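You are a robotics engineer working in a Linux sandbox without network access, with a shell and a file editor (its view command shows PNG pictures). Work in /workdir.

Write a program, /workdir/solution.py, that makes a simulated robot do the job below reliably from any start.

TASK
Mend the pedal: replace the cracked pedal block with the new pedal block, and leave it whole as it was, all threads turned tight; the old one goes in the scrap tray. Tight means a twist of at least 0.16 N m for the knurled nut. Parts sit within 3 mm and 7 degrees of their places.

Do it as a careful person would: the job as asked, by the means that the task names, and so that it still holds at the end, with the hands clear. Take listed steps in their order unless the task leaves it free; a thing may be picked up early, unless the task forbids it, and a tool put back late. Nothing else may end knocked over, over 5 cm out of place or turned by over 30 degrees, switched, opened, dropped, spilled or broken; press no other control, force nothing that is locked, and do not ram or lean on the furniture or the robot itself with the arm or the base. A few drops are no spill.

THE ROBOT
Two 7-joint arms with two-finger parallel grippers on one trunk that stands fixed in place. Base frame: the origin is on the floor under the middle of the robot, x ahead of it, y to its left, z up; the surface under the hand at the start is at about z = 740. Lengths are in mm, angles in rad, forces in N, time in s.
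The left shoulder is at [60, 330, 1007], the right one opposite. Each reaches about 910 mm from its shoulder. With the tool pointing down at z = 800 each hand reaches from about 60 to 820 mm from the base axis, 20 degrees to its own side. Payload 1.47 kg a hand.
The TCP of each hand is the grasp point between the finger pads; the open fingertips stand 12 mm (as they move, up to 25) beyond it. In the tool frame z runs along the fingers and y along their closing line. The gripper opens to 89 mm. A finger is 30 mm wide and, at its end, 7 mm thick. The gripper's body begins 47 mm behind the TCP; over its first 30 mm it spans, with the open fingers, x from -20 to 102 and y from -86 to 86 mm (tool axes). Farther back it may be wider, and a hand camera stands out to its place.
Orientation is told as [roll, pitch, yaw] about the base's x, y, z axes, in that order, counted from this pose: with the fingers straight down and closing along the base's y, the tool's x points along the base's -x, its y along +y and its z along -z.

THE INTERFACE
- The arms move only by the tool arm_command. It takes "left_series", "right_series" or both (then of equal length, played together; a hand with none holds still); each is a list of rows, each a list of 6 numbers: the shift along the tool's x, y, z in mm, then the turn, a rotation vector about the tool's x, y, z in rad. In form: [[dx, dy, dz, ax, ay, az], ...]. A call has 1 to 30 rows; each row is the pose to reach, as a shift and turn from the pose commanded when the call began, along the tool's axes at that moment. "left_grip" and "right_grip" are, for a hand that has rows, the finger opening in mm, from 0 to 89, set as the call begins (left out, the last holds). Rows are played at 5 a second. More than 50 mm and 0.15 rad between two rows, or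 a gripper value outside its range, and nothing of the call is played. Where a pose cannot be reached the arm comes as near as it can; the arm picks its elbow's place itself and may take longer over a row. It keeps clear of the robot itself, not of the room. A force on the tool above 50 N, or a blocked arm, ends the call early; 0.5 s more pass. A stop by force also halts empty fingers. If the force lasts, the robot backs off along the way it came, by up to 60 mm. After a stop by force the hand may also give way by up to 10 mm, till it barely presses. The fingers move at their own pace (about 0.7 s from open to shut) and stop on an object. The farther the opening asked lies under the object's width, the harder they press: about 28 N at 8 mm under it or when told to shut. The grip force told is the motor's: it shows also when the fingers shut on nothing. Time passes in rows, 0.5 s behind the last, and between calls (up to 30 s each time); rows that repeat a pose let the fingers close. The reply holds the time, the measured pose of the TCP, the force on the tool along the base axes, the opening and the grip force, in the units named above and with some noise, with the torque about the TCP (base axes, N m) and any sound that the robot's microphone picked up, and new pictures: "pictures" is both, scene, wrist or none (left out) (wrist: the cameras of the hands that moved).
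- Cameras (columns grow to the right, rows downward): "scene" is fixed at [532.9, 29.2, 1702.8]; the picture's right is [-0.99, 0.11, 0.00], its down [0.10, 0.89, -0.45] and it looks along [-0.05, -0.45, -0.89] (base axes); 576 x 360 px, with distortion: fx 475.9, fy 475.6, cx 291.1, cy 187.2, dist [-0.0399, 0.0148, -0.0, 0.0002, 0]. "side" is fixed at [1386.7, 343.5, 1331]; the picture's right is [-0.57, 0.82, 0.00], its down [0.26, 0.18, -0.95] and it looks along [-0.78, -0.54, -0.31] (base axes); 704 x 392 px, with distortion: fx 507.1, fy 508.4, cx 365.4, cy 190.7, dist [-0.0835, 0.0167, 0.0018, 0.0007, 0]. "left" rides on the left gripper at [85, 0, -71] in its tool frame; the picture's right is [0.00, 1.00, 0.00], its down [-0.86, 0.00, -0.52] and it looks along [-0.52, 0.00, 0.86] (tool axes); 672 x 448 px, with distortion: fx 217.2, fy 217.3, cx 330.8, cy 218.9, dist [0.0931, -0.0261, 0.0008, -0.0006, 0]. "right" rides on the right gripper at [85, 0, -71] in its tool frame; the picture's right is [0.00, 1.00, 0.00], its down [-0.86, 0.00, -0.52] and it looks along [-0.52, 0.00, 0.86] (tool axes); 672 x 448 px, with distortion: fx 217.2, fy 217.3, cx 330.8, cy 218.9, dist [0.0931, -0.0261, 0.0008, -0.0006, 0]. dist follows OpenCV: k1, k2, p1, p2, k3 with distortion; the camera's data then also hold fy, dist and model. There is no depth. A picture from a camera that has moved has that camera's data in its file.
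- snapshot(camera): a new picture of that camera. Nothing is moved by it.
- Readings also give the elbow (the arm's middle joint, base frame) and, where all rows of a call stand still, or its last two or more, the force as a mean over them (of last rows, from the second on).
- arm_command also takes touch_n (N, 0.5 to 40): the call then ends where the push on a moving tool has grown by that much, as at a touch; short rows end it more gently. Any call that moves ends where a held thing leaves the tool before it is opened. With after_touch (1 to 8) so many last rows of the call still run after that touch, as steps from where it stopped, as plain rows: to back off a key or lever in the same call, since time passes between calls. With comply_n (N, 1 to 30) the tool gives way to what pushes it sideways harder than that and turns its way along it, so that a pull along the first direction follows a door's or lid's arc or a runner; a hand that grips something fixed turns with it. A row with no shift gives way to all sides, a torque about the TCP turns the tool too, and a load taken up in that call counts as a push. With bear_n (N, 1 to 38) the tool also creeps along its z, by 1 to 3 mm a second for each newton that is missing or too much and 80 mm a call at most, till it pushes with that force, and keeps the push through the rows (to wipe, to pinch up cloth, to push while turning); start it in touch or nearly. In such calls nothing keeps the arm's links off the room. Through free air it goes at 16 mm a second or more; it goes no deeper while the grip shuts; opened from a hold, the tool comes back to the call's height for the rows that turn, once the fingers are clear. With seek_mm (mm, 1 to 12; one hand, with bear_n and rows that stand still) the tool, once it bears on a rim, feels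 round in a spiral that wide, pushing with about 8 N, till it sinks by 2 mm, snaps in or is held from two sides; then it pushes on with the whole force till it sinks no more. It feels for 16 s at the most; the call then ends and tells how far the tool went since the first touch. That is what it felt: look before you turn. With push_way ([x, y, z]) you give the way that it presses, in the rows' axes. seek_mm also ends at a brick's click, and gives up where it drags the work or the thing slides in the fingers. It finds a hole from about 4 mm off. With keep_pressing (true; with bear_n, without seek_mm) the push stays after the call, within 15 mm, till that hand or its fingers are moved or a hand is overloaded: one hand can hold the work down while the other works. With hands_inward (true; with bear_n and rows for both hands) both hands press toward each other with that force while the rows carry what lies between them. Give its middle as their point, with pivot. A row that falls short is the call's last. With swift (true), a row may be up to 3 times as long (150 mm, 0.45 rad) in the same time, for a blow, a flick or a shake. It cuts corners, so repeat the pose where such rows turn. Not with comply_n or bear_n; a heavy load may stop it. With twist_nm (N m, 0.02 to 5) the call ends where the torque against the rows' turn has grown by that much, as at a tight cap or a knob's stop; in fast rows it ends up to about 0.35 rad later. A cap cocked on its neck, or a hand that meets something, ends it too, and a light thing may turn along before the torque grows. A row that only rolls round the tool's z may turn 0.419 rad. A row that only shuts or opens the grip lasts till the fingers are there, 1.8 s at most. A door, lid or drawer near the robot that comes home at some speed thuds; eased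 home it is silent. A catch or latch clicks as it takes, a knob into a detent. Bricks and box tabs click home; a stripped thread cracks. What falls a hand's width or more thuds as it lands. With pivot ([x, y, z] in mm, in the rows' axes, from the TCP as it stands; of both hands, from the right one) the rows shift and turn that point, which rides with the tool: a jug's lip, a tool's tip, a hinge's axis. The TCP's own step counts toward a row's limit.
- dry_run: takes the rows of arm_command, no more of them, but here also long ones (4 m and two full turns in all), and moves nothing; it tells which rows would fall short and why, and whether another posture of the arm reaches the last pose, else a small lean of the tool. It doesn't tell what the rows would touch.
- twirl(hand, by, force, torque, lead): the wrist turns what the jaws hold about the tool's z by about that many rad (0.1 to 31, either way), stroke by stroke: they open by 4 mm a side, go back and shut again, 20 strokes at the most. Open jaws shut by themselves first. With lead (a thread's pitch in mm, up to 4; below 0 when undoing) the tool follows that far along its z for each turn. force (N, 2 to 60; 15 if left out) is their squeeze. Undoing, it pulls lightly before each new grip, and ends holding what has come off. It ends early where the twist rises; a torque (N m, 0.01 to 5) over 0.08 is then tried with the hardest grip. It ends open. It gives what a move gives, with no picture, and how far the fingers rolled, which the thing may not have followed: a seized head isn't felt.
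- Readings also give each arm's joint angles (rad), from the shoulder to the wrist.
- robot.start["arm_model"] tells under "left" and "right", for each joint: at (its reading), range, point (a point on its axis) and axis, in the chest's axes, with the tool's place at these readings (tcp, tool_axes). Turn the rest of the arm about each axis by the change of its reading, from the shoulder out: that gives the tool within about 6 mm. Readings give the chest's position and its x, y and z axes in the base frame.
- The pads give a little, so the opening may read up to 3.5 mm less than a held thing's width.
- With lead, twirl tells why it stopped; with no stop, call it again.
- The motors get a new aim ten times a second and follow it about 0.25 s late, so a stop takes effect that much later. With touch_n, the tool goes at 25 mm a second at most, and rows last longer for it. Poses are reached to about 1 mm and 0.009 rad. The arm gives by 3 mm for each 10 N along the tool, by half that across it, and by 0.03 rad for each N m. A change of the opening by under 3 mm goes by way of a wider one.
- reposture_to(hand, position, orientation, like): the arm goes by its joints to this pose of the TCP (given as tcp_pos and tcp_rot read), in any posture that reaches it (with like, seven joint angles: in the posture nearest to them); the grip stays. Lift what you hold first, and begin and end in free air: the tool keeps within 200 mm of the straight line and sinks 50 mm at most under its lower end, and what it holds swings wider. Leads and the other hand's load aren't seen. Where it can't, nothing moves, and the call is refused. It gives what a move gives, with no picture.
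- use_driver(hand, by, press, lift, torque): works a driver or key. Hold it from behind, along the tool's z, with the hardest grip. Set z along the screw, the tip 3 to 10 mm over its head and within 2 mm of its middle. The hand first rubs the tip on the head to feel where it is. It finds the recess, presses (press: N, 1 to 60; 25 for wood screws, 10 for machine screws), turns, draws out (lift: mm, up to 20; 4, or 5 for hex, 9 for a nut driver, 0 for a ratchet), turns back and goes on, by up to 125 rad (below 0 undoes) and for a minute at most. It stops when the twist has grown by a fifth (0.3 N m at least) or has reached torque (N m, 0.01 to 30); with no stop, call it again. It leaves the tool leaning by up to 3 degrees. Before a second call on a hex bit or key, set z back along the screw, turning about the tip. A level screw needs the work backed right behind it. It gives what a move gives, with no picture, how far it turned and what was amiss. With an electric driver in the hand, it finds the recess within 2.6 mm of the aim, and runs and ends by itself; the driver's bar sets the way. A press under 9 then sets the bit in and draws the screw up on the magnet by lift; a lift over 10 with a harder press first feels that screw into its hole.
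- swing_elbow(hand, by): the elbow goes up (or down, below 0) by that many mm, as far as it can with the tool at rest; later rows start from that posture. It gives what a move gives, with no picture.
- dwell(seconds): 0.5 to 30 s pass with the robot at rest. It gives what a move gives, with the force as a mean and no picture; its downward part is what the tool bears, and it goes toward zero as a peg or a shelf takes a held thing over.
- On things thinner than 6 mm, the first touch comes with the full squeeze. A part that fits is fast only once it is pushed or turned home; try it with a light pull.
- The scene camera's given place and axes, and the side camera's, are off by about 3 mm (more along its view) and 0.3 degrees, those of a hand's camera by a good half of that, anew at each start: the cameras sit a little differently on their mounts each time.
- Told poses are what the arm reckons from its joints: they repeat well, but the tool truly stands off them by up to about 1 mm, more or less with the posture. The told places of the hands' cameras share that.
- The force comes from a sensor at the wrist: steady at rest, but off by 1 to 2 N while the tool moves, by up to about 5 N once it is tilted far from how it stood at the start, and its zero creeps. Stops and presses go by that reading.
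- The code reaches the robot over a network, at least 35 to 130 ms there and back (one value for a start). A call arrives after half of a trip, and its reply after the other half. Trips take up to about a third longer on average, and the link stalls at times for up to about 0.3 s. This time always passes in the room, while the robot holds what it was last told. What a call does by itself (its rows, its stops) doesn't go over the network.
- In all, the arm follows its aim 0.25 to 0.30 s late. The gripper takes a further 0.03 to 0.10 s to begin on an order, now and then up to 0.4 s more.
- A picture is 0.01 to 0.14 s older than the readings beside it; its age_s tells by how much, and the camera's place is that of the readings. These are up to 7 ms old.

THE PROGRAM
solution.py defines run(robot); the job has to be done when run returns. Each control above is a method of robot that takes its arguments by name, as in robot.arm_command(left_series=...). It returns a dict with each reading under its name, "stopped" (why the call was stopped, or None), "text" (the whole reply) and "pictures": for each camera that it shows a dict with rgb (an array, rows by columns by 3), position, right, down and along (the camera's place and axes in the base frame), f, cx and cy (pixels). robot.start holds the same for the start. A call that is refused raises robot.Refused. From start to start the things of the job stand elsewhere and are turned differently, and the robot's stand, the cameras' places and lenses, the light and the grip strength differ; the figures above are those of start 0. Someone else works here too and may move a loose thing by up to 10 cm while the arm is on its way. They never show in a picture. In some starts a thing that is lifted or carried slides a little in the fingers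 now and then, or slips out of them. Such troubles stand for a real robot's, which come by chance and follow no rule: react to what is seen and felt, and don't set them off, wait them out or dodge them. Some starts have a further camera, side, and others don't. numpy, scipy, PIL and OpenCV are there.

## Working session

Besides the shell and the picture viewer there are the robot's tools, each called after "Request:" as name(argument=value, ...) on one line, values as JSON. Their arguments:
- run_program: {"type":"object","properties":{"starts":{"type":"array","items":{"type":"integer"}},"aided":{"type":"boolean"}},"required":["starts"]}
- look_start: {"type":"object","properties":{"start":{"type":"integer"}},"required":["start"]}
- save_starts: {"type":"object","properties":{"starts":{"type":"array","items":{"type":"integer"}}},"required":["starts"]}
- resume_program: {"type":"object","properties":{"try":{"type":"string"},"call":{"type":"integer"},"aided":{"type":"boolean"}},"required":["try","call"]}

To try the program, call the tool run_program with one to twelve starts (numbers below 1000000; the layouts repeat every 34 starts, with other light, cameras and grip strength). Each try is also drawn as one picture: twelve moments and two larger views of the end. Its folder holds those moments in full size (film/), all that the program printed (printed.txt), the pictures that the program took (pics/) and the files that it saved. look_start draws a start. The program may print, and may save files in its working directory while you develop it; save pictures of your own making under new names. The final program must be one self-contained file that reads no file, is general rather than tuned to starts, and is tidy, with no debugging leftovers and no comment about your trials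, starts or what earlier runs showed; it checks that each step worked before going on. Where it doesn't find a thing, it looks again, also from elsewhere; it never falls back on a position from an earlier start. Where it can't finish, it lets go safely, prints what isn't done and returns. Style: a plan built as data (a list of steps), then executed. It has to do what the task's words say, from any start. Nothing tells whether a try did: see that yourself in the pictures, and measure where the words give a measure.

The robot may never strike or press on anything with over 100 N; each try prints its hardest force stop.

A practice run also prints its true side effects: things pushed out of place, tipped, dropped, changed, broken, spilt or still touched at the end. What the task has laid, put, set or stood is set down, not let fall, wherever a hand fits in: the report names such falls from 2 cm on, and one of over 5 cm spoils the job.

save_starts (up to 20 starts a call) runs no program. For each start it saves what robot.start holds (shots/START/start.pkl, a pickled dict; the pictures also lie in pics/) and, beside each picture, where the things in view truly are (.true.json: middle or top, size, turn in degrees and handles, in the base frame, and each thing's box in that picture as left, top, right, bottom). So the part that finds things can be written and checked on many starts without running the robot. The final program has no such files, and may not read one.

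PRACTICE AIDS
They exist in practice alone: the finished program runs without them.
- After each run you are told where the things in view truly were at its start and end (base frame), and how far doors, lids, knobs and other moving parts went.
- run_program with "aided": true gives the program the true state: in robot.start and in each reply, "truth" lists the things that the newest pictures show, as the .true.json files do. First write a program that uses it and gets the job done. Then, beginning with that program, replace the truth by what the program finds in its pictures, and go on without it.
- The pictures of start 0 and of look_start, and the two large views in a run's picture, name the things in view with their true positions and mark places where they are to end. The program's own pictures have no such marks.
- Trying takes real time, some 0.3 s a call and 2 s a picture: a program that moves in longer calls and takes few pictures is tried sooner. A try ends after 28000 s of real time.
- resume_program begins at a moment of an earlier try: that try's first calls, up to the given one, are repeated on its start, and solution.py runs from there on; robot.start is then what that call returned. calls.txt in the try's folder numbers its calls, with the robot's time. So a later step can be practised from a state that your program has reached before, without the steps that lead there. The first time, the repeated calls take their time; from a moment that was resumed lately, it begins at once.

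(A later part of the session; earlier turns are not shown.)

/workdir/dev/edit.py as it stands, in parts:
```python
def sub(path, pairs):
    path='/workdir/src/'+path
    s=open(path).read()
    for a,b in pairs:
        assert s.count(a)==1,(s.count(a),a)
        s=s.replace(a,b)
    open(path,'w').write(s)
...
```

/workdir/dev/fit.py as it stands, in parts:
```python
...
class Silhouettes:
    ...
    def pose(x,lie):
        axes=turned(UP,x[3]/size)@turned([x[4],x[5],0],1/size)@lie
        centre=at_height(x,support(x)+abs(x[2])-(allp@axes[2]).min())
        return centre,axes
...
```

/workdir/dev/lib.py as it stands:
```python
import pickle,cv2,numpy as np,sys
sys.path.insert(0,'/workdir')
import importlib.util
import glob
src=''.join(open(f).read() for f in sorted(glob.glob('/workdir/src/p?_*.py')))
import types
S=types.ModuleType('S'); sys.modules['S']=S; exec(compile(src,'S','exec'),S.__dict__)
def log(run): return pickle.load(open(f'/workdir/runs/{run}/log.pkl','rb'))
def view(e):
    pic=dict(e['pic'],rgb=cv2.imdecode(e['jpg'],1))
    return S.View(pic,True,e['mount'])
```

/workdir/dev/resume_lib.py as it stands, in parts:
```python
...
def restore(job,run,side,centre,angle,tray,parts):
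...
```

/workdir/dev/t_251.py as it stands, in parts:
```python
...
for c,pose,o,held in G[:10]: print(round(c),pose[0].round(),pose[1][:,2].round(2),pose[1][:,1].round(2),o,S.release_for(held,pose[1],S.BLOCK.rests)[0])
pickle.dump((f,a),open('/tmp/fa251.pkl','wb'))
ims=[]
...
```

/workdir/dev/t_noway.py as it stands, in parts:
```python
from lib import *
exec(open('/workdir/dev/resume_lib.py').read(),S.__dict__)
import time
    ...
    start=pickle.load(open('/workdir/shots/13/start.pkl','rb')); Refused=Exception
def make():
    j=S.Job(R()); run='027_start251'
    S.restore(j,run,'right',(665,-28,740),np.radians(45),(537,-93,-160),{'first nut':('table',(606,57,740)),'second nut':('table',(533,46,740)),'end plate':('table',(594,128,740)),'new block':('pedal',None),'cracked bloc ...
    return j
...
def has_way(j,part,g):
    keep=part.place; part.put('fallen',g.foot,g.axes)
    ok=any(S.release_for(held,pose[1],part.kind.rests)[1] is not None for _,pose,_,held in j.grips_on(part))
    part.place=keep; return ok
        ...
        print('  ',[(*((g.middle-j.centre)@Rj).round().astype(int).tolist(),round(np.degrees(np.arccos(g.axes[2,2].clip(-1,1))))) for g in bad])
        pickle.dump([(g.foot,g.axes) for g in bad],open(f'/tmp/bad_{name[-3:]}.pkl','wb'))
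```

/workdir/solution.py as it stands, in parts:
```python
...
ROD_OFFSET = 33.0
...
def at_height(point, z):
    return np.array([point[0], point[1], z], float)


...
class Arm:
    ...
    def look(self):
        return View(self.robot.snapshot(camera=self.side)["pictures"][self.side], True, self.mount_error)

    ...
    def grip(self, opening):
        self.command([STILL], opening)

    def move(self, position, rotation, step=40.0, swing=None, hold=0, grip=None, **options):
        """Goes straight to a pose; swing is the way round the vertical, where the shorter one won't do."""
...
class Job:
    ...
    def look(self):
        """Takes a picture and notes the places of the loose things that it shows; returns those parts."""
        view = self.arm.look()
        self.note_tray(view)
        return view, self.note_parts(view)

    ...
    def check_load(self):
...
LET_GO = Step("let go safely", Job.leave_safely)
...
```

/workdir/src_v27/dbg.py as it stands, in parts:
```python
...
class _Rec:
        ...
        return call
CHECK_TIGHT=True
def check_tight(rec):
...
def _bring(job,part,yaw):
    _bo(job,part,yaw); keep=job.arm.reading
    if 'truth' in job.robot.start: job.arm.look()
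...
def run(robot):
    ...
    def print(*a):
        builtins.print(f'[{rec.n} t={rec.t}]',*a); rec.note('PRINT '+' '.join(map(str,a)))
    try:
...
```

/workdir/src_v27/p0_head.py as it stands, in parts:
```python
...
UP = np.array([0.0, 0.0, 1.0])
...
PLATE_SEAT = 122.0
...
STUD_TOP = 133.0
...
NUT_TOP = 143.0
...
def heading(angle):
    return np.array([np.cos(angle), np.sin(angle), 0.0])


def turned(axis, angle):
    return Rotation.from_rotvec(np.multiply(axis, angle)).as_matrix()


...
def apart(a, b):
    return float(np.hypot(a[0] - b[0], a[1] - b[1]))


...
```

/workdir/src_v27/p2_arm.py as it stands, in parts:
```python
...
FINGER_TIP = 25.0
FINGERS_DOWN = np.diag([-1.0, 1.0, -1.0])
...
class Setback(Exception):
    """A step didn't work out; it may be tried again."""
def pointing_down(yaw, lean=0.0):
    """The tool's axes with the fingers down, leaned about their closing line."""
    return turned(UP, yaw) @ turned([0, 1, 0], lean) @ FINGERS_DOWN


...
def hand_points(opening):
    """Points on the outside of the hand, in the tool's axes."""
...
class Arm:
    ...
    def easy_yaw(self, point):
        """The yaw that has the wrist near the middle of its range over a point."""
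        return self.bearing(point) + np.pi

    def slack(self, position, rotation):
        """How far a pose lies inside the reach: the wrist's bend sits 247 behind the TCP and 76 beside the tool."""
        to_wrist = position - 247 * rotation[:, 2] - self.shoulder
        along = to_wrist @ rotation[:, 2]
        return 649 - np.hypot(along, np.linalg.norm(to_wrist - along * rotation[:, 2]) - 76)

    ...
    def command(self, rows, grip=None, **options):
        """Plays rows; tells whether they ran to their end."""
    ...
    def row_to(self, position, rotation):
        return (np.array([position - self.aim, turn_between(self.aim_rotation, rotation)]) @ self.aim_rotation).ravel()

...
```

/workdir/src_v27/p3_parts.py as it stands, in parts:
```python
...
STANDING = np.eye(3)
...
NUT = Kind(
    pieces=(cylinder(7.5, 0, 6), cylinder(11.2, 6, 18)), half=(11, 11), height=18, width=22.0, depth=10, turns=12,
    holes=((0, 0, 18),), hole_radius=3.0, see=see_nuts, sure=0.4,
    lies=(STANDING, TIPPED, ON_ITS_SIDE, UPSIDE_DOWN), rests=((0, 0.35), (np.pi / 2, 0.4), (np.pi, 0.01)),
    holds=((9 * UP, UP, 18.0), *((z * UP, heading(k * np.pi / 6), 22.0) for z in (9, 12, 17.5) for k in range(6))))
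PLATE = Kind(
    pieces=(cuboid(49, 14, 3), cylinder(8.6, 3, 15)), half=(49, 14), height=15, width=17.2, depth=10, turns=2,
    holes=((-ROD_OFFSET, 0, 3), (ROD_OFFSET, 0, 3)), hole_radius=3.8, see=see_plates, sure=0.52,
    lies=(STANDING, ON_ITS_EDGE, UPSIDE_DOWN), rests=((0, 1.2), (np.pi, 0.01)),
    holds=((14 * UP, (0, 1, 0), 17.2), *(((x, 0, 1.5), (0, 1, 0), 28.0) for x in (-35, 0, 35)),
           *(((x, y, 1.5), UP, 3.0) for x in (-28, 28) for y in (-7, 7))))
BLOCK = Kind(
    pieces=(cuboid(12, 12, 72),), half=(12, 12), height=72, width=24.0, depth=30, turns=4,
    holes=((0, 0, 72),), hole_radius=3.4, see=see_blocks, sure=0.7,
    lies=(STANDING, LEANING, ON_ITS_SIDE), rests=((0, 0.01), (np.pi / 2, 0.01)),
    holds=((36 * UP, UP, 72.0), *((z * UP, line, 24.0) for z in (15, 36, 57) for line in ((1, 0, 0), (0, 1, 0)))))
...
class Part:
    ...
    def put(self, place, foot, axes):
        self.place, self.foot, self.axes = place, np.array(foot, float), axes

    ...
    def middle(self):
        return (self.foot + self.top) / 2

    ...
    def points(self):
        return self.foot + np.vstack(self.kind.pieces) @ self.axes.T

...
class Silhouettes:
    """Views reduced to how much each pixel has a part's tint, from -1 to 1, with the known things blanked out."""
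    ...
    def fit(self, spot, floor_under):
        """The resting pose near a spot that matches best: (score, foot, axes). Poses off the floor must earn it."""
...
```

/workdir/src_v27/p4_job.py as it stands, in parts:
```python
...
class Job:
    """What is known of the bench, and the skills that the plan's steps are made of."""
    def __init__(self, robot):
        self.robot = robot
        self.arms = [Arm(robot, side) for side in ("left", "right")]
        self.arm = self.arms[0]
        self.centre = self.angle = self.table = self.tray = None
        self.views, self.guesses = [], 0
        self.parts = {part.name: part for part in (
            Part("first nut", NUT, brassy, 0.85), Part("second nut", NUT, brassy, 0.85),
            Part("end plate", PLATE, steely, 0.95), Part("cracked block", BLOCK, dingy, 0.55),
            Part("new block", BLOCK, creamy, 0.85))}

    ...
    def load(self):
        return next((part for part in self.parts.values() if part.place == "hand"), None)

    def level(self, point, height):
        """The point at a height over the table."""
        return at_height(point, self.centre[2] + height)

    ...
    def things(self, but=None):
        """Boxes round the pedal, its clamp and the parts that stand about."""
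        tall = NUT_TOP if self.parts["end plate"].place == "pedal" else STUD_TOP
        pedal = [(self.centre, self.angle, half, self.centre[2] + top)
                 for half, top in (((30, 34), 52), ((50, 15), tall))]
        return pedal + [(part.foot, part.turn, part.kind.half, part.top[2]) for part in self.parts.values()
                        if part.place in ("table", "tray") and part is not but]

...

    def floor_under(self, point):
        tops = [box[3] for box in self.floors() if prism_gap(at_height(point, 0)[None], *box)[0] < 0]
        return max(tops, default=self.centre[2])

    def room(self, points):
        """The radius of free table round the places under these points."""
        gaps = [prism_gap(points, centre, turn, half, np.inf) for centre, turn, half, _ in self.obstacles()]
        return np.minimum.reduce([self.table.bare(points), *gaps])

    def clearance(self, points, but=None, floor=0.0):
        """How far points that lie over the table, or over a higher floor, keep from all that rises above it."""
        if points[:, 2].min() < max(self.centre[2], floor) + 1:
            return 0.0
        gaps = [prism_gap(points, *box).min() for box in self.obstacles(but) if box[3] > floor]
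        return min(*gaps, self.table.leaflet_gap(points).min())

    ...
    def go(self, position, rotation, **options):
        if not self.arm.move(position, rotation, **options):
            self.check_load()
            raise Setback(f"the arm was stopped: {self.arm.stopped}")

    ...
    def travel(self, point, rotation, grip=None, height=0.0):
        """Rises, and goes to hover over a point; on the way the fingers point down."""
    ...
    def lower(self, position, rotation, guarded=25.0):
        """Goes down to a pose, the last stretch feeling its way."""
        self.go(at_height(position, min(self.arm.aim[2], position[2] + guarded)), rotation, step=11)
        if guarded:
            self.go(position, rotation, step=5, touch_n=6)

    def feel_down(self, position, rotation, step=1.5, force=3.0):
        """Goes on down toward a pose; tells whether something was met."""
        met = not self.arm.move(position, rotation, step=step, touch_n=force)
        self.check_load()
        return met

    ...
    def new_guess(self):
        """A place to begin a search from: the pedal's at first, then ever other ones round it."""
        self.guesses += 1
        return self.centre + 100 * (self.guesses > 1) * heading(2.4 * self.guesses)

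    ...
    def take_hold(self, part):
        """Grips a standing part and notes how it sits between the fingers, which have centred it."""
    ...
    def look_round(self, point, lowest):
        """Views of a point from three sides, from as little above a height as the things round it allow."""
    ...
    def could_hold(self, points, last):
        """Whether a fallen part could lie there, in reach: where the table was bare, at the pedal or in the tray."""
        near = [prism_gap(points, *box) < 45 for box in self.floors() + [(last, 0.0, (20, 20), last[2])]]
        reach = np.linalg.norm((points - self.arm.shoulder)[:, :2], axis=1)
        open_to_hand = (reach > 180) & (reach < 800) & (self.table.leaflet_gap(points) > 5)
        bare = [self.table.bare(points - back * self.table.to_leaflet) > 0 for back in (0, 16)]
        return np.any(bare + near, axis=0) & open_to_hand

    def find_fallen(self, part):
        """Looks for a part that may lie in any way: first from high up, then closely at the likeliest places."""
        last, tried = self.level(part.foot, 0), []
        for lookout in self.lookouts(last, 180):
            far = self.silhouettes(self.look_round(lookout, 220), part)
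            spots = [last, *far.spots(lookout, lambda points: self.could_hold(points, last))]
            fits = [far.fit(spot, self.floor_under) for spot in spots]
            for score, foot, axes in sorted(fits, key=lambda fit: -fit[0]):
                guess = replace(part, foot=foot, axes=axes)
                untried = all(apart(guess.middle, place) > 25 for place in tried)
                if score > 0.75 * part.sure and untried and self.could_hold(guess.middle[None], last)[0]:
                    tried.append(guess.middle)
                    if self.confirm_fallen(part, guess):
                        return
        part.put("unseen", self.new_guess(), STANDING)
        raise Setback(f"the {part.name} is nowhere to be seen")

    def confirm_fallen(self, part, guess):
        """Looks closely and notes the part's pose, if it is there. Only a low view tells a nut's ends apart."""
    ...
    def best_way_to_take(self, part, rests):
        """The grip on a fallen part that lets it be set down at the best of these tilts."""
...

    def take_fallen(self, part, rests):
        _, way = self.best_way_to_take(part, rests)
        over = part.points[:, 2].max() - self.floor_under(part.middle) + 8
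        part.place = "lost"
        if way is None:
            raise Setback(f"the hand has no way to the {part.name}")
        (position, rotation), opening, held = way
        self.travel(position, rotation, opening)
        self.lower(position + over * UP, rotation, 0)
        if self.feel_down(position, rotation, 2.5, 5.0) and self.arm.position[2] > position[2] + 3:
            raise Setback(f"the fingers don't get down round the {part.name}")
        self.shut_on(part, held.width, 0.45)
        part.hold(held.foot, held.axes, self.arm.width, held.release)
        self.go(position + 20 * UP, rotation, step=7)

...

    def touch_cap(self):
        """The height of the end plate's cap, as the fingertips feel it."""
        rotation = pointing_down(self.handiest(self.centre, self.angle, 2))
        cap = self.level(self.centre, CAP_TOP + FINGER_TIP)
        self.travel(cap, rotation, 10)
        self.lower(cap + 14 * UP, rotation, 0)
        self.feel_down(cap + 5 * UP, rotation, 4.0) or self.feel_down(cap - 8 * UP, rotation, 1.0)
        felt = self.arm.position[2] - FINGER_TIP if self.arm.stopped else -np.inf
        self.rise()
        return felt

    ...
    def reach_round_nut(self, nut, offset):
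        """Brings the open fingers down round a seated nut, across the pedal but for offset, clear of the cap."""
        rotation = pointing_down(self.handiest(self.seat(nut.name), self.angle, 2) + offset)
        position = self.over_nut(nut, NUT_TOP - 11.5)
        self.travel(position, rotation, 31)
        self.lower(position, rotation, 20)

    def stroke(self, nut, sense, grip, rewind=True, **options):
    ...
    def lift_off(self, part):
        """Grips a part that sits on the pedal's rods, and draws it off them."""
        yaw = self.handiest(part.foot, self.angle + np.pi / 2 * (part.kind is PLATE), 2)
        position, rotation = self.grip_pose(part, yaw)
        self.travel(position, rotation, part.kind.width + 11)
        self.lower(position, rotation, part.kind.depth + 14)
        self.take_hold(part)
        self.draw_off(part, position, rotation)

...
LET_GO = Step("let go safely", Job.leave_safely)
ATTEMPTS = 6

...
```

View /tmp/v.png

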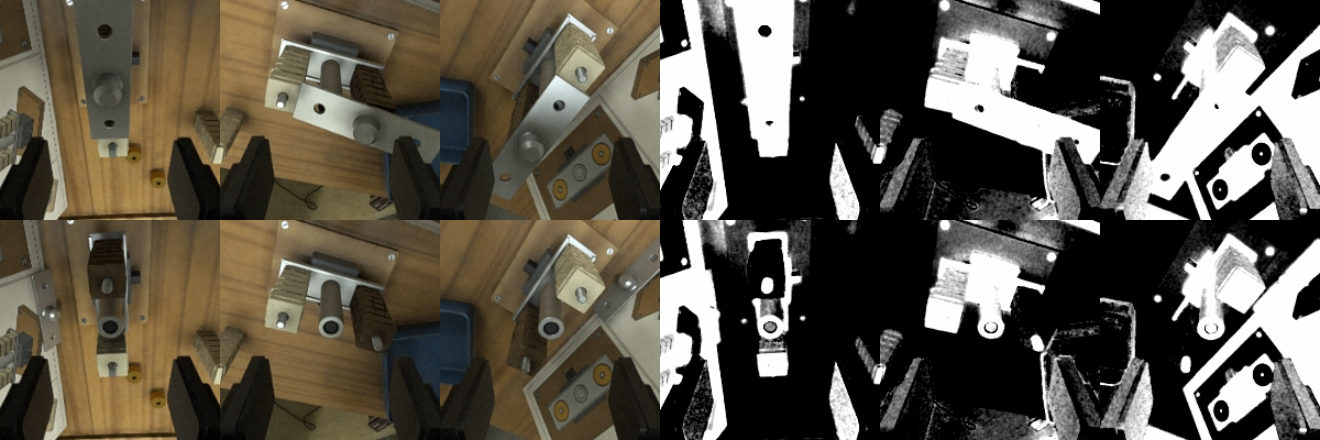

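```bash
cd /workdir; cat dev/edit.py; cat > /tmp/e.py <<'EOF'
import sys; sys.path.insert(0,'/workdir/dev')
from edit import sub
sub('p4_job.py',[
('''        tall = NUT_TOP if self.parts["end plate"].place == "pedal" else STUD_TOP
        pedal = [''','''        tall = NUT_TOP if self.parts["end plate"].place == "pedal" else STUD_TOP
        if but and self.is_over_blocks(but.middle):
            tall = PLATE_SEAT
        pedal = ['''),
('''    def floor_under(self, point):
        tops =''','''    def is_over_blocks(self, point):
        return point[2] > self.centre[2] + PLATE_SEAT

    def floor_under(self, point):
        if self.is_over_blocks(point):
            return self.centre[2] + PLATE_SEAT
        tops ='''),
('''    def find_fallen(self, part):
        """Looks for a part that may lie in any way: first from high up, then closely at the likeliest places."""
        last, tried = self.level(part.foot, 0), []
        for lookout''','''    def fit_on_pedal(self, part):
        """The pose in which a part may lie on top of the pedal: (score, foot, axes)."""
        nuts = [nut.points for nut in self.parts.values() if nut.kind is NUT and nut.place == "pedal"]
        close = Silhouettes(self.look_round(self.centre, NUT_TOP + 48), part, nuts)
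        spots = self.centre + np.outer((-30, -15, 15, 30), heading(self.angle))
        return max((close.fit(spot, lambda _: self.centre[2] + PLATE_SEAT) for spot in spots), key=lambda fit: fit[0])

    def find_fallen(self, part):
        """Looks for a lost part on top of the pedal and round it. The bare seat looks much like one that is taken."""
        seat, seated = self.seat(part.name), False
        if part.kind is not BLOCK and apart(part.foot, self.centre) < 105:
            score, foot, axes = self.fit_on_pedal(part)
            if score > part.sure and apart(foot, self.centre) < 50:
                seated = np.linalg.norm(foot - seat) < 4 or (part.kind is NUT and apart(foot, seat) < 4)
                if not seated:
                    return part.put("fallen", foot, axes)
        if self.find_below(part):
            return None
        if seated:
            part.put("pedal", seat, turned(UP, self.angle))
            raise Setback(f"the {part.name} is back on the pedal")
        part.put("unseen", self.new_guess(), STANDING)
        raise Setback(f"the {part.name} is nowhere to be seen")

    def find_below(self, part):
        """Looks for a part that may lie in any way: first from high up, then closely at the likeliest places."""
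        last, tried = self.level(part.foot, 0), []
        for lookout'''),
('''                    if self.confirm_fallen(part, guess):
                        return
        part.put("unseen", self.new_guess(), STANDING)
        raise Setback(f"the {part.name} is nowhere to be seen")
''','''                    if self.confirm_fallen(part, guess):
                        return True
        return False
'''),
('''    def take_fallen(self, part, rests):
        _, way = self.best_way_to_take(part, rests)
        over = part.points[:, 2].max() - self.floor_under(part.middle) + 8
        part.place = "lost"
        if way is None:
            raise Setback(f"the hand has no way to the {part.name}")
''','''    def pulls_on(self, part):
        """The level shifts that bring a fallen part into more room without running into anything, with their gains."""
        floor = self.floor_under(part.middle)
        body = np.vstack([(part.points + corner) / 2 for corner in part.points[::len(part.points) // 8]] + [part.points])
        body[:, 2] = np.maximum(body[:, 2], floor + 2)

        def openness(shift):
            reach = self.arm.slack(self.level(part.middle + shift, NUT_TOP), FINGERS_DOWN)
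            return min(self.room(body + shift).min(), 35) + min(reach, 15) - 0.15 * np.linalg.norm(shift)

        tightest, now = min(self.clearance(body, part, floor), 4) - 1.5, openness(np.zeros(3))
        for angle in np.arange(24) * np.pi / 12:
            for shift in np.outer(np.arange(10, 101, 10), heading(angle)):
                if self.clearance(body + shift, part, floor) < tightest or not self.could_hold(
                        part.middle[None] + shift, part.middle)[0]:
                    break
                yield openness(shift) - now, shift

    def best_way_to_drag(self, part):
        """The pose in which the shut fingers press on a fallen part, and their shift from there; or None."""
        hand, floor, poses = hand_points(0), self.floor_under(part.middle), []
        tips = hand[hand[:, 2] == FINGER_TIP]
        for twist, lean in product(np.arange(-2.6, 2.7, 0.26), np.arange(-6, 7) * 0.12):
            rotation = pointing_down(self.arm.easy_yaw(part.middle) + twist, lean)
            edge = tips[tips @ rotation[2] < (tips @ rotation[2]).min() + 1].mean(0)
            poses.append((10 * abs(lean) + twist ** 2, part.middle + 7 * UP - rotation @ edge, rotation))

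        def is_free(position, rotation):
            gap = self.clearance(position + hand @ rotation.T, part, floor)
            return gap > 3 and self.arm.slack(position, rotation) > 6

        poses = [pose for _, *pose in sorted(poses, key=lambda pose: pose[0]) if is_free(*pose)]
        for gain, shift in sorted(self.pulls_on(part), key=lambda pull: -pull[0]):
            for position, rotation in poses if gain > 3 else ():
                if all(is_free(position + share * shift, rotation) for share in (1, 0.75, 0.5, 0.25)):
                    return position, rotation, shift
        return None

    def drag_clear(self, part):
        """Presses lightly on a part that the fingers can't get round, and draws it out into the open."""
        arm, way = self.arm, self.best_way_to_drag(part)
        if way is None or self.is_over_blocks(part.middle):
            raise Setback(f"the hand has no way to the {part.name}")
        position, rotation, shift = way
        above = position + (part.points[:, 2].max() - part.middle[2]) * UP
        self.travel(above, rotation, 0)
        self.lower(above, rotation, 0)
        if self.feel_down(position - 8 * UP, rotation, 2.0):
            shares = np.linspace(0, 1, int(np.linalg.norm(shift) / 4) + 1)
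            rows = [arm.row_to(arm.aim + share * shift, arm.aim_rotation) for share in shares]
            arm.command(rows, bear_n=4, push_way=(-UP @ arm.aim_rotation).tolist())
            part.put("lost", self.level(part.middle + shift, 0), STANDING)
        self.go(arm.aim + 20 * UP, arm.aim_rotation, step=7)

    def take_fallen(self, part, rests):
        _, way = self.best_way_to_take(part, rests)
        over = part.points[:, 2].max() - self.floor_under(part.middle) + 8
        part.place = "lost"
        if way is None:
            self.drag_clear(part)
            raise Setback(f"the {part.name} lay where the fingers couldn't get round it")
'''),
('''        self.travel(position, rotation, part.kind.width + 11)
        self.lower(position, rotation, part.kind.depth + 14)
        self.take_hold(part)
''','''        self.travel(position, rotation, part.kind.width + 11)
        self.lower_round(part, position, rotation, part.kind.depth + 14)
        self.take_hold(part)
'''),
('''        self.travel(position, rotation, 31)
        self.lower(position, rotation, 20)
''','''        self.travel(position, rotation, 31)
        self.lower_round(nut, position, rotation, 20)
'''),
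('''    def touch_cap(self):
''','''    def lower_round(self, part, position, rotation, guarded):
        """Lowers the open fingers round a part on the pedal. A loose one that is in their way must be looked for."""
        self.lower(position + guarded * UP, rotation, 0)
        if self.feel_down(position, rotation, 5.0, 6.0):
            if part.kind is PLATE or (part.kind is NUT and part.turned_in < 3):
                part.put("lost", self.level(part.foot, 0), STANDING)
            raise Setback(f"the fingers don't get down round the {part.name}")

    def touch_cap(self):
'''),
('ATTEMPTS = 6','ATTEMPTS = 10'),
])
EOF
python /tmp/e.py; cd dev; cat > t_drag.py <<'EOF'
from t_noway import *
j=make(); part=j.parts['new block']; f,a=pickle.load(open('/tmp/fa251.pkl','rb')); part.put('lost',f,a)
t=time.time(); w=j.best_way_to_drag(part); print(w and (w[0].round(),w[1][:,2].round(2),w[2].round()),time.time()-t)
for name in ('new block','end plate','first nut'):
    j=make(); part=j.parts[name]; bad=pickle.load(open(f'/tmp/bad_{name[-3:]}.pkl','rb'))[:30]; res=[]; t=time.time()
    for f,a in bad:
        part.put('lost',f,a); n=0; m0=((part.middle-j.centre)@S.turned(S.UP,j.angle)).round().astype(int).tolist()
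        while n<3:
            w=j.best_way_to_drag(part)
            if w is None: n=-1-n; break
            n+=1; f=part.foot+w[2]; part.put('lost',f,a); part.foot[2]+=j.floor_under(part.middle)-part.points[:,2].min()
            if has_way(j,part,S.replace(part)): break
        else: n=9
        res.append((n,m0))
    print(name,round(time.time()-t),[r[0] for r in res],[r for r in res if not 0<r[0]<9])
EOF
python t_drag.py
```

```text
def sub(path, pairs):
    path='/workdir/src/'+path
    s=open(path).read()
    for a,b in pairs:
        assert s.count(a)==1,(s.count(a),a)
        s=s.replace(a,b)
    open(path,'w').write(s)
def between(path,a,b):
    s=open('/workdir/src/'+path).read()
    i=s.index(a); return s[i:s.index(b,i)]
(array([594., -19., 799.]), array([ 0.,  0., -1.]), array([-10.,  39.,   0.])) 0.4889400005340576
new block 16 [-1, -1, -1, -1, -1, -1, -1, -1, -1, -1, -1, -1, -1, -1, -1, -1, -1, -1, 2, -1, -1, -1, 1, -1, -1, -1, -1, -1, -1, -1] [(-1, [55, -38, 24]), (-1, [44, -44, 24]), (-1, [63, 4, 24]), (-1, [-45, 0, 24]), (-1, [41, -20, 24]), (-1, [41, -9, 24]), (-1, [105, -40, 12]), (-1, [36, 33, 24]), (-1, [45, 0, 24]), (-1, [112, 15, 12]), (-1, [58, -17, 24]), (-1, [51, 20, 24]), (-1, [47, 5, 24]), (-1, [58, -24, 24]), (-1, [121, 2, 12]), (-1, [112, -44, 12]), (-1, [113, -27, 12]), (-1, [46, -46, 24]), (-1, [115, -28, 12]), (-1, [-9, 69, 12]), (-1, [58, -34, 24]), (-1, [-25, -37, 24]), (-1, [47, 10, 24]), (-1, [61, 16, 24]), (-1, [-63, 0, 24]), (-1, [109, -30, 12]), (-1, [18, -44, 24]), (-1, [-15, 39, 24])]
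end plate 15 [-1, -1, -1, -1, 1, -1, 1, -1, -1, -1, 2, -1, -1, -1, -1, -1, -1, 1, -1, -1, 1, -1, -1, -1, -1, -1, -1, -1, -1, -1] [(-1, [55, -38, 23]), (-1, [41, -20, 20]), (-1, [41, -9, 23]), (-1, [60, -7, 23]), (-1, [36, 33, 20]), (-1, [-16, -38, 23]), (-1, [112, -44, 11]), (-1, [46, -46, 23]), (-1, [121, -23, 8]), (-1, [-38, 9, 20]), (-1, [-41, 36, 20]), (-1, [85, 3, 11]), (-1, [69, -63, 11]), (-1, [62, -2, 23]), (-1, [-22, 39, 23]), (-1, [59, 19, 20]), (-1, [-47, 18, 23]), (-1, [107, -24, 11]), (-1, [-53, 18, 20]), (-1, [-25, -32, 20]), (-1, [113, -12, 11]), (-1, [47, -40, 23]), (-1, [85, 13, 11]), (-1, [62, -7, 20]), (-1, [-37, -19, 20])]
first nut 16 [-1, -1, -1, -1, -1, -1, -1, -1, -1, 1, -1, -1, -1, -1, -1, -1, -1, -1, 1, -1, -1, -1, -1, -1, 1, -1, 1, -1, -1, -1] [(-1, [-120, 12, 15]), (-1, [96, -62, 11]), (-1, [-100, 56, 15]), (-1, [55, -38, 23]), (-1, [7, -63, 11]), (-1, [86, -22, 11]), (-1, [56, 9, 23]), (-1, [41, -20, 21]), (-1, [41, -9, 24]), (-1, [60, -7, 23]), (-1, [34, -59, 11]), (-1, [106, -62, 12]), (-1, [36, 33, 21]), (-1, [-22, -62, 9]), (-1, [105, -59, 11]), (-1, [40, -41, 23]), (-1, [2, -40, 21]), (-1, [-39, -13, 21]), (-1, [1, -63, 12]), (-1, [-47, -29, 21]), (-1, [105, -21, 9]), (-1, [112, -44, 12]), (-1, [46, -46, 24]), (-1, [-4, 39, 23]), (-1, [46, 21, 23]), (-1, [-53, 63, 9])]
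```

```bash
cd /workdir/dev; cat > t_dist.py <<'EOF'
import json,glob,numpy as np
o=[]
for k in range(34):
    P=None
    for f in glob.glob(f'/workdir/shots/{k}/pics/*.true.json'):
        d=json.load(open(f)); d=d if isinstance(d,list) else d.get('things',d)
        for t in d:
            if t['name']=='pedal barrel': P=t
    c=np.array(P['centre'][:2]); ds=[np.hypot(*(c-[60,s*330])) for s in (1,-1)]
    o.append((k,c.astype(int).tolist(),int(P['yaw']),int(min(ds)),int(max(ds))))
print(sorted(o,key=lambda x:x[3]))
EOF
python t_dist.py; cat > t_dbg.py <<'EOF'
from t_noway import *
j=make(); name='first nut'; part=j.parts[name]; bad=pickle.load(open(f'/tmp/bad_{name[-3:]}.pkl','rb'))[:24]
from itertools import product
for f,a in bad:
    part.put('lost',f,a); m0=((part.middle-j.centre)@S.turned(S.UP,j.angle)).round().astype(int).tolist()
    hand,floor=S.hand_points(0),j.floor_under(part.middle); tips=hand[hand[:,2]==25]; r=[]
    for twist,lean in product(np.arange(-2.6,2.7,.26),np.arange(-6,7)*.12):
        R=S.pointing_down(j.arm.easy_yaw(part.middle)+twist,lean); edge=tips[tips@R[2]<(tips@R[2]).min()+1].mean(0); p=part.middle+7*S.UP-R@edge
        r.append((j.clearance(p+hand@R.T,part,floor)>3,j.arm.slack(p,R)>6))
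    r=np.array(r); P=list(j.pulls_on(part))
    print(m0,'clear',r[:,0].sum(),'reach',r[:,1].sum(),'both',r.all(1).sum(),'pulls',len(P),max([round(g) for g,_ in P],default=None))
EOF
python t_dbg.py
```

```text
[(7, [390, 500], -90, 371, 893), (12, [450, -390], -180, 394, 818), (2, [440, 450], -90, 398, 867), (8, [440, 500], -90, 416, 912), (0, [500, -440], -180, 453, 886), (15, [490, 550], -90, 483, 979), (22, [490, 550], -90, 483, 979), (10, [540, 500], -90, 509, 958), (27, [540, 500], -90, 509, 958), (25, [559, 148], -135, 531, 691), (3, [559, 78], -135, 559, 644), (5, [559, 78], -135, 559, 644), (6, [559, 78], -135, 559, 644), (11, [559, 78], -135, 559, 644), (17, [559, 78], -135, 559, 644), (20, [559, 78], -135, 559, 644), (28, [559, 78], -135, 559, 644), (29, [559, 78], -135, 559, 644), (30, [559, 78], -135, 559, 644), (32, [559, 78], -135, 559, 644), (18, [594, 113], -135, 576, 693), (9, [594, 42], -135, 606, 650), (24, [594, 42], -135, 606, 650), (26, [594, 42], -135, 606, 650), (33, [594, 42], -135, 606, 650), (1, [629, 78], -135, 622, 700), (16, [629, 78], -135, 622, 700), (21, [629, 78], -135, 622, 700), (4, [629, 7], -135, 654, 661), (14, [629, 7], -135, 654, 661), (19, [629, 7], -135, 654, 661), (31, [629, 7], -135, 654, 661), (23, [665, 42], -135, 670, 710), (13, [665, -28], -135, 676, 702)]
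[-120, 12, 15] clear 0 reach 266 both 0 pulls 24 3
[96, -62, 11] clear 43 reach 36 both 0 pulls 50 27
[-100, 56, 15] clear 91 reach 265 both 91 pulls 42 2
[55, -38, 23] clear 1 reach 81 both 0 pulls 81 27
[7, -63, 11] clear 0 reach 163 both 0 pulls 16 8
[86, -22, 11] clear 32 reach 59 both 0 pulls 78 8
[56, 9, 23] clear 0 reach 106 both 0 pulls 130 72
[41, -20, 21] clear 0 reach 114 both 0 pulls 78 31
[41, -9, 24] clear 0 reach 114 both 0 pulls 164 75
[84, 43, 11] clear 75 reach 71 both 10 pulls 107 30
[60, -7, 23] clear 0 reach 89 both 0 pulls 100 39
[34, -59, 11] clear 0 reach 106 both 0 pulls 17 27
[106, -62, 12] clear 54 reach 29 both 0 pulls 45 30
[36, 33, 21] clear 0 reach 175 both 0 pulls 118 54
[-22, -62, 9] clear 0 reach 198 both 0 pulls 16 -1
[105, -59, 11] clear 70 reach 30 both 0 pulls 49 26
[40, -41, 23] clear 0 reach 106 both 0 pulls 67 27
[2, -40, 21] clear 0 reach 184 both 0 pulls 78 16
[95, 26, 11] clear 72 reach 59 both 4 pulls 117 53
[-39, -13, 21] clear 0 reach 225 both 0 pulls 133 33
[1, -63, 12] clear 0 reach 178 both 0 pulls 20 1
[-47, -29, 21] clear 0 reach 225 both 0 pulls 34 28
[105, -21, 9] clear 63 reach 42 both 0 pulls 84 7
[112, -44, 12] clear 113 reach 29 both 0 pulls 62 17
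```

```bash
cd /workdir; cat > /tmp/e.py <<'EOF'
import sys; sys.path.insert(0,'/workdir/dev')
from edit import sub
sub('p4_job.py',[
('''        for twist, lean in product(np.arange(-2.6, 2.7, 0.26), np.arange(-6, 7) * 0.12):
            rotation = pointing_down(self.arm.easy_yaw(part.middle) + twist, lean)
''','''        for twist, lean, about in product(np.arange(-10, 11) * 0.26, np.arange(-6, 7) * 0.12, (0, np.pi / 2)):
            yaw = self.arm.easy_yaw(part.middle) + twist
            rotation = turned(heading(yaw + about), lean) @ pointing_down(yaw)
'''),])
EOF
python /tmp/e.py; cd dev; python - <<'EOF'
s=open('t_noway.py').read()
s=s.replace("""def make():
    j=S.Job(R()); run='027_start251'""","""def make(which=0):
    j=S.Job(R()); run='027_start251'
    if which==0:
        S.restore(j,'024_start230','left',(594,42,740),np.radians(45),(396,-4,-130),{'first nut':('table',(487,142,740)),'second nut':('table',(687,202,740)),'end plate':('table',(620,190,740)),'new block':('pedal',None),'cracked block':('tray',(411,-17,744))})
        return j""")
open('t_noway.py','w').write(s)
s=open('t_drag.py').read()
s=s.replace("j=make(); part=j.parts['new block']","j=make(1); part=j.parts['new block']")
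open('t_drag.py','w').write(s)
EOF
(python t_noway.py 80 'new block' 'end plate' > /tmp/a.txt &  python t_noway.py 80 'first nut' > /tmp/b.txt; wait); grep -h ' of ' /tmp/a.txt /tmp/b.txt; python t_drag.py
```

```text
new block 17 of 80 49 s; leaflet side [ 0.1 -1.   0. ] tray [-173.  107.    0.]
end plate 17 of 80 25 s; leaflet side [ 0.1 -1.   0. ] tray [-173.  107.    0.]
first nut 34 of 80 58 s; leaflet side [ 0.1 -1.   0. ] tray [-173.  107.    0.]
(array([594., -19., 799.]), array([ 0.,  0., -1.]), array([-10.,  39.,   0.])) 0.9508936405181885
new block 15 [1, -1, -1, -1, 1, -1, 1, -1, -1, -1, -1, -1, -1, -1, -1, -1, -1] [(-1, [-45, 0, 24]), (-1, [41, -20, 24]), (-1, [41, -9, 24]), (-1, [45, 0, 24]), (-1, [-25, -37, 24]), (-1, [18, -44, 24]), (-1, [-15, 39, 24]), (-1, [-45, -8, 24]), (-1, [38, 6, 24]), (-1, [69, -63, 12]), (-1, [-22, 39, 24]), (-1, [-43, -36, 24]), (-1, [38, -24, 24]), (-1, [-25, -32, 24])]
end plate 14 [-1, -1, -1, -1, -1, -1, -1, -1, -1, 1, -1, -1, -1, -1, -1, -1, -1] [(-1, [41, -20, 20]), (-1, [41, -9, 23]), (-1, [60, -7, 23]), (-1, [36, 33, 20]), (-1, [-16, -38, 23]), (-1, [-38, 9, 20]), (-1, [-41, 36, 20]), (-1, [-84, -22, 8]), (-1, [62, -2, 23]), (-1, [-47, 18, 23]), (-1, [-53, 18, 20]), (-1, [-25, -32, 20]), (-1, [-14, -45, 23]), (-1, [-36, -41, 23]), (-1, [62, -7, 20]), (-1, [-37, -19, 20])]
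first nut 28 [1, 1, -1, -1, -1, -1, -1, -1, 1, 1, -1, -1, -1, -1, -1, -1, -1, -1, -1, 1, -1, -1, -1, -1, -1, 1, -1, -1, -1, -1] [(-1, [7, -63, 11]), (-1, [56, 9, 23]), (-1, [41, -20, 21]), (-1, [41, -9, 24]), (-1, [60, -7, 23]), (-1, [34, -59, 11]), (-1, [-31, -75, 9]), (-1, [-22, -62, 9]), (-1, [40, -41, 23]), (-1, [2, -40, 21]), (-1, [-39, -13, 21]), (-1, [46, -73, 11]), (-1, [1, -63, 12]), (-1, [-47, -29, 21]), (-1, [-26, -68, 12]), (-1, [-28, -73, 11]), (-1, [-4, 39, 23]), (-1, [46, 21, 23]), (-1, [-32, 27, 23]), (-1, [-41, 18, 24]), (-1, [-45, -30, 21]), (-1, [-14, -44, 24]), (-1, [-21, -68, 9]), (-1, [38, -41, 24])]
```

```bash
cd /workdir; cat > dev/drop3.py <<'EOF'


# ======== development only: deliberate drops over the pedal, to try the recovery ========
_travel=Job.travel; _bring=Job.bring_over_seat
DROPPED=set()
def where(job,part):
    job.arm.look(); key={'end plate':'end plate','cracked block':'cracked','new block':'pedal block'}.get(part.name,'knurled')
    T=[t for t in job.robot.pics[-1]['truth'] if key in t['name'] and not (part.name=='new block' and 'cracked' in t['name'])]
    others=[p.middle for p in job.parts.values() if p is not part and p.kind is part.kind and p.place in('table','pedal','tray')]+[job.level(job.centre+ROD_OFFSET*heading(job.angle),86)]*(part.kind is BLOCK)
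    T=[t for t in T if all(np.linalg.norm(t['centre']-o)>8 for o in others)]
    y=np.cross(UP,heading(job.angle)); y*=-np.sign(y@job.table.to_leaflet)
    return [(np.round((t['centre']-job.centre)@np.column_stack([heading(job.angle),y,UP])).astype(int).tolist(),t['tilt']) for t in T]
def drop(job,tag):
    part,arm=job.load,job.arm
    if not part or (part.name,tag) in DROPPED or apart(arm.position,job.seat(part.name))>6: return
    DROPPED.add((part.name,tag))
    rng=np.random.default_rng(int(job.centre[0]*100)+len(part.name)+ord(part.name[0])+len(tag))
    low=(arm.position+part.points@arm.rotation.T)[:,2].min()
    gentle=rng.random()<(0.7 if part.kind is PLATE else 0.5)
    off=heading(job.angle)*rng.normal(0,12 if gentle else 3)+np.cross(UP,heading(job.angle))*rng.normal(0,3)
    if part.kind is NUT and gentle: off=(job.centre-arm.position)*[1,1,0]*rng.uniform(0.2,0.45)
    p=arm.position+off+(job.centre[2]+STUD_TOP+(rng.uniform(6,12) if gentle else rng.uniform(15,40))-low)*UP
    rot=turned(UP,rng.normal(0,0.15))@turned(heading(rng.uniform(0,6.3)),rng.uniform(0.0,0.1))@arm.aim_rotation
    arm.move(at_height(arm.aim,p[2]+4),arm.aim_rotation); arm.move(p,rot); arm.grip(part.kind.width+5)
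    arm.move(p+30*UP,rot); arm.grip(0)
    print('DROP',part.name,tag,'gentle'*gentle,where(job,part))
    job.check_load()
def _dropping_travel(job,point,rotation,grip=None,height=0.0):
    if job.load and job.load.release is None and (job.load.name,'off') not in DROPPED and job.load.name!='new block': drop(job,'off')
    _travel(job,point,rotation,grip,height)
def _dropping_bring(job,part,yaw):
    _bring(job,part,yaw); drop(job,'on')
Job.travel=_dropping_travel; Job.bring_over_seat=_dropping_bring
_fop=Job.fit_on_pedal
def _fit_on_pedal(job,part):
    s,f,a=_fop(job,part); m=f+part.kind.height/2*a[:,2]
    y=np.cross(UP,heading(job.angle)); y*=-np.sign(y@job.table.to_leaflet)
    print('TOP %.2f'%s,np.round((m-job.centre)@np.column_stack([heading(job.angle),y,UP])).astype(int).tolist(),round(np.degrees(np.arccos(a[2,2].clip(-1,1)))))
    return s,f,a
Job.fit_on_pedal=_fit_on_pedal
_dc=Job.drag_clear
def _drag(job,part):
    w=job.best_way_to_drag(part); a=where(job,part); _dc(job,part); print('DRAG',np.linalg.norm(w[2]).round(),w[1][2,2].round(2),a,where(job,part))
Job.drag_clear=_drag
GONE=set()
_attempt=attempt
def attempt(job,step):
    if step.arguments and step.arguments[0] in GONE: return True
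    if 'screw on' in step.what or 'tighten' in step.what or 'check the' in step.what: return True
    ok=_attempt(job,step)
    if not ok and step.arguments:
        GONE.add(step.arguments[0]); _attempt(job,LET_GO); print('GONE',step.what); return True
    return ok
ATTEMPTS=5
EOF
cat src/p?_*.py dev/drop3.py src/dbg.py | sed "s/^CHECK_TIGHT=True/CHECK_TIGHT=False/; s/builtins.print(f'\[{rec.n} t={rec.t}\]',\*a);/builtins.print(rec.n,*[str(x).split(': ')[-1][:70] for x in a]);/" > solution.py; python -m py_compile solution.py; grep -n "builtins.print" solution.py
```

```text
1932:        builtins.print(rec.n,*[str(x).split(': ')[-1][:70] for x in a]); rec.note('PRINT '+' '.join(map(str,a)))
1936:    except Exception: builtins.print(traceback.format_exc()[-1200:]); rec.note(traceback.format_exc())
```

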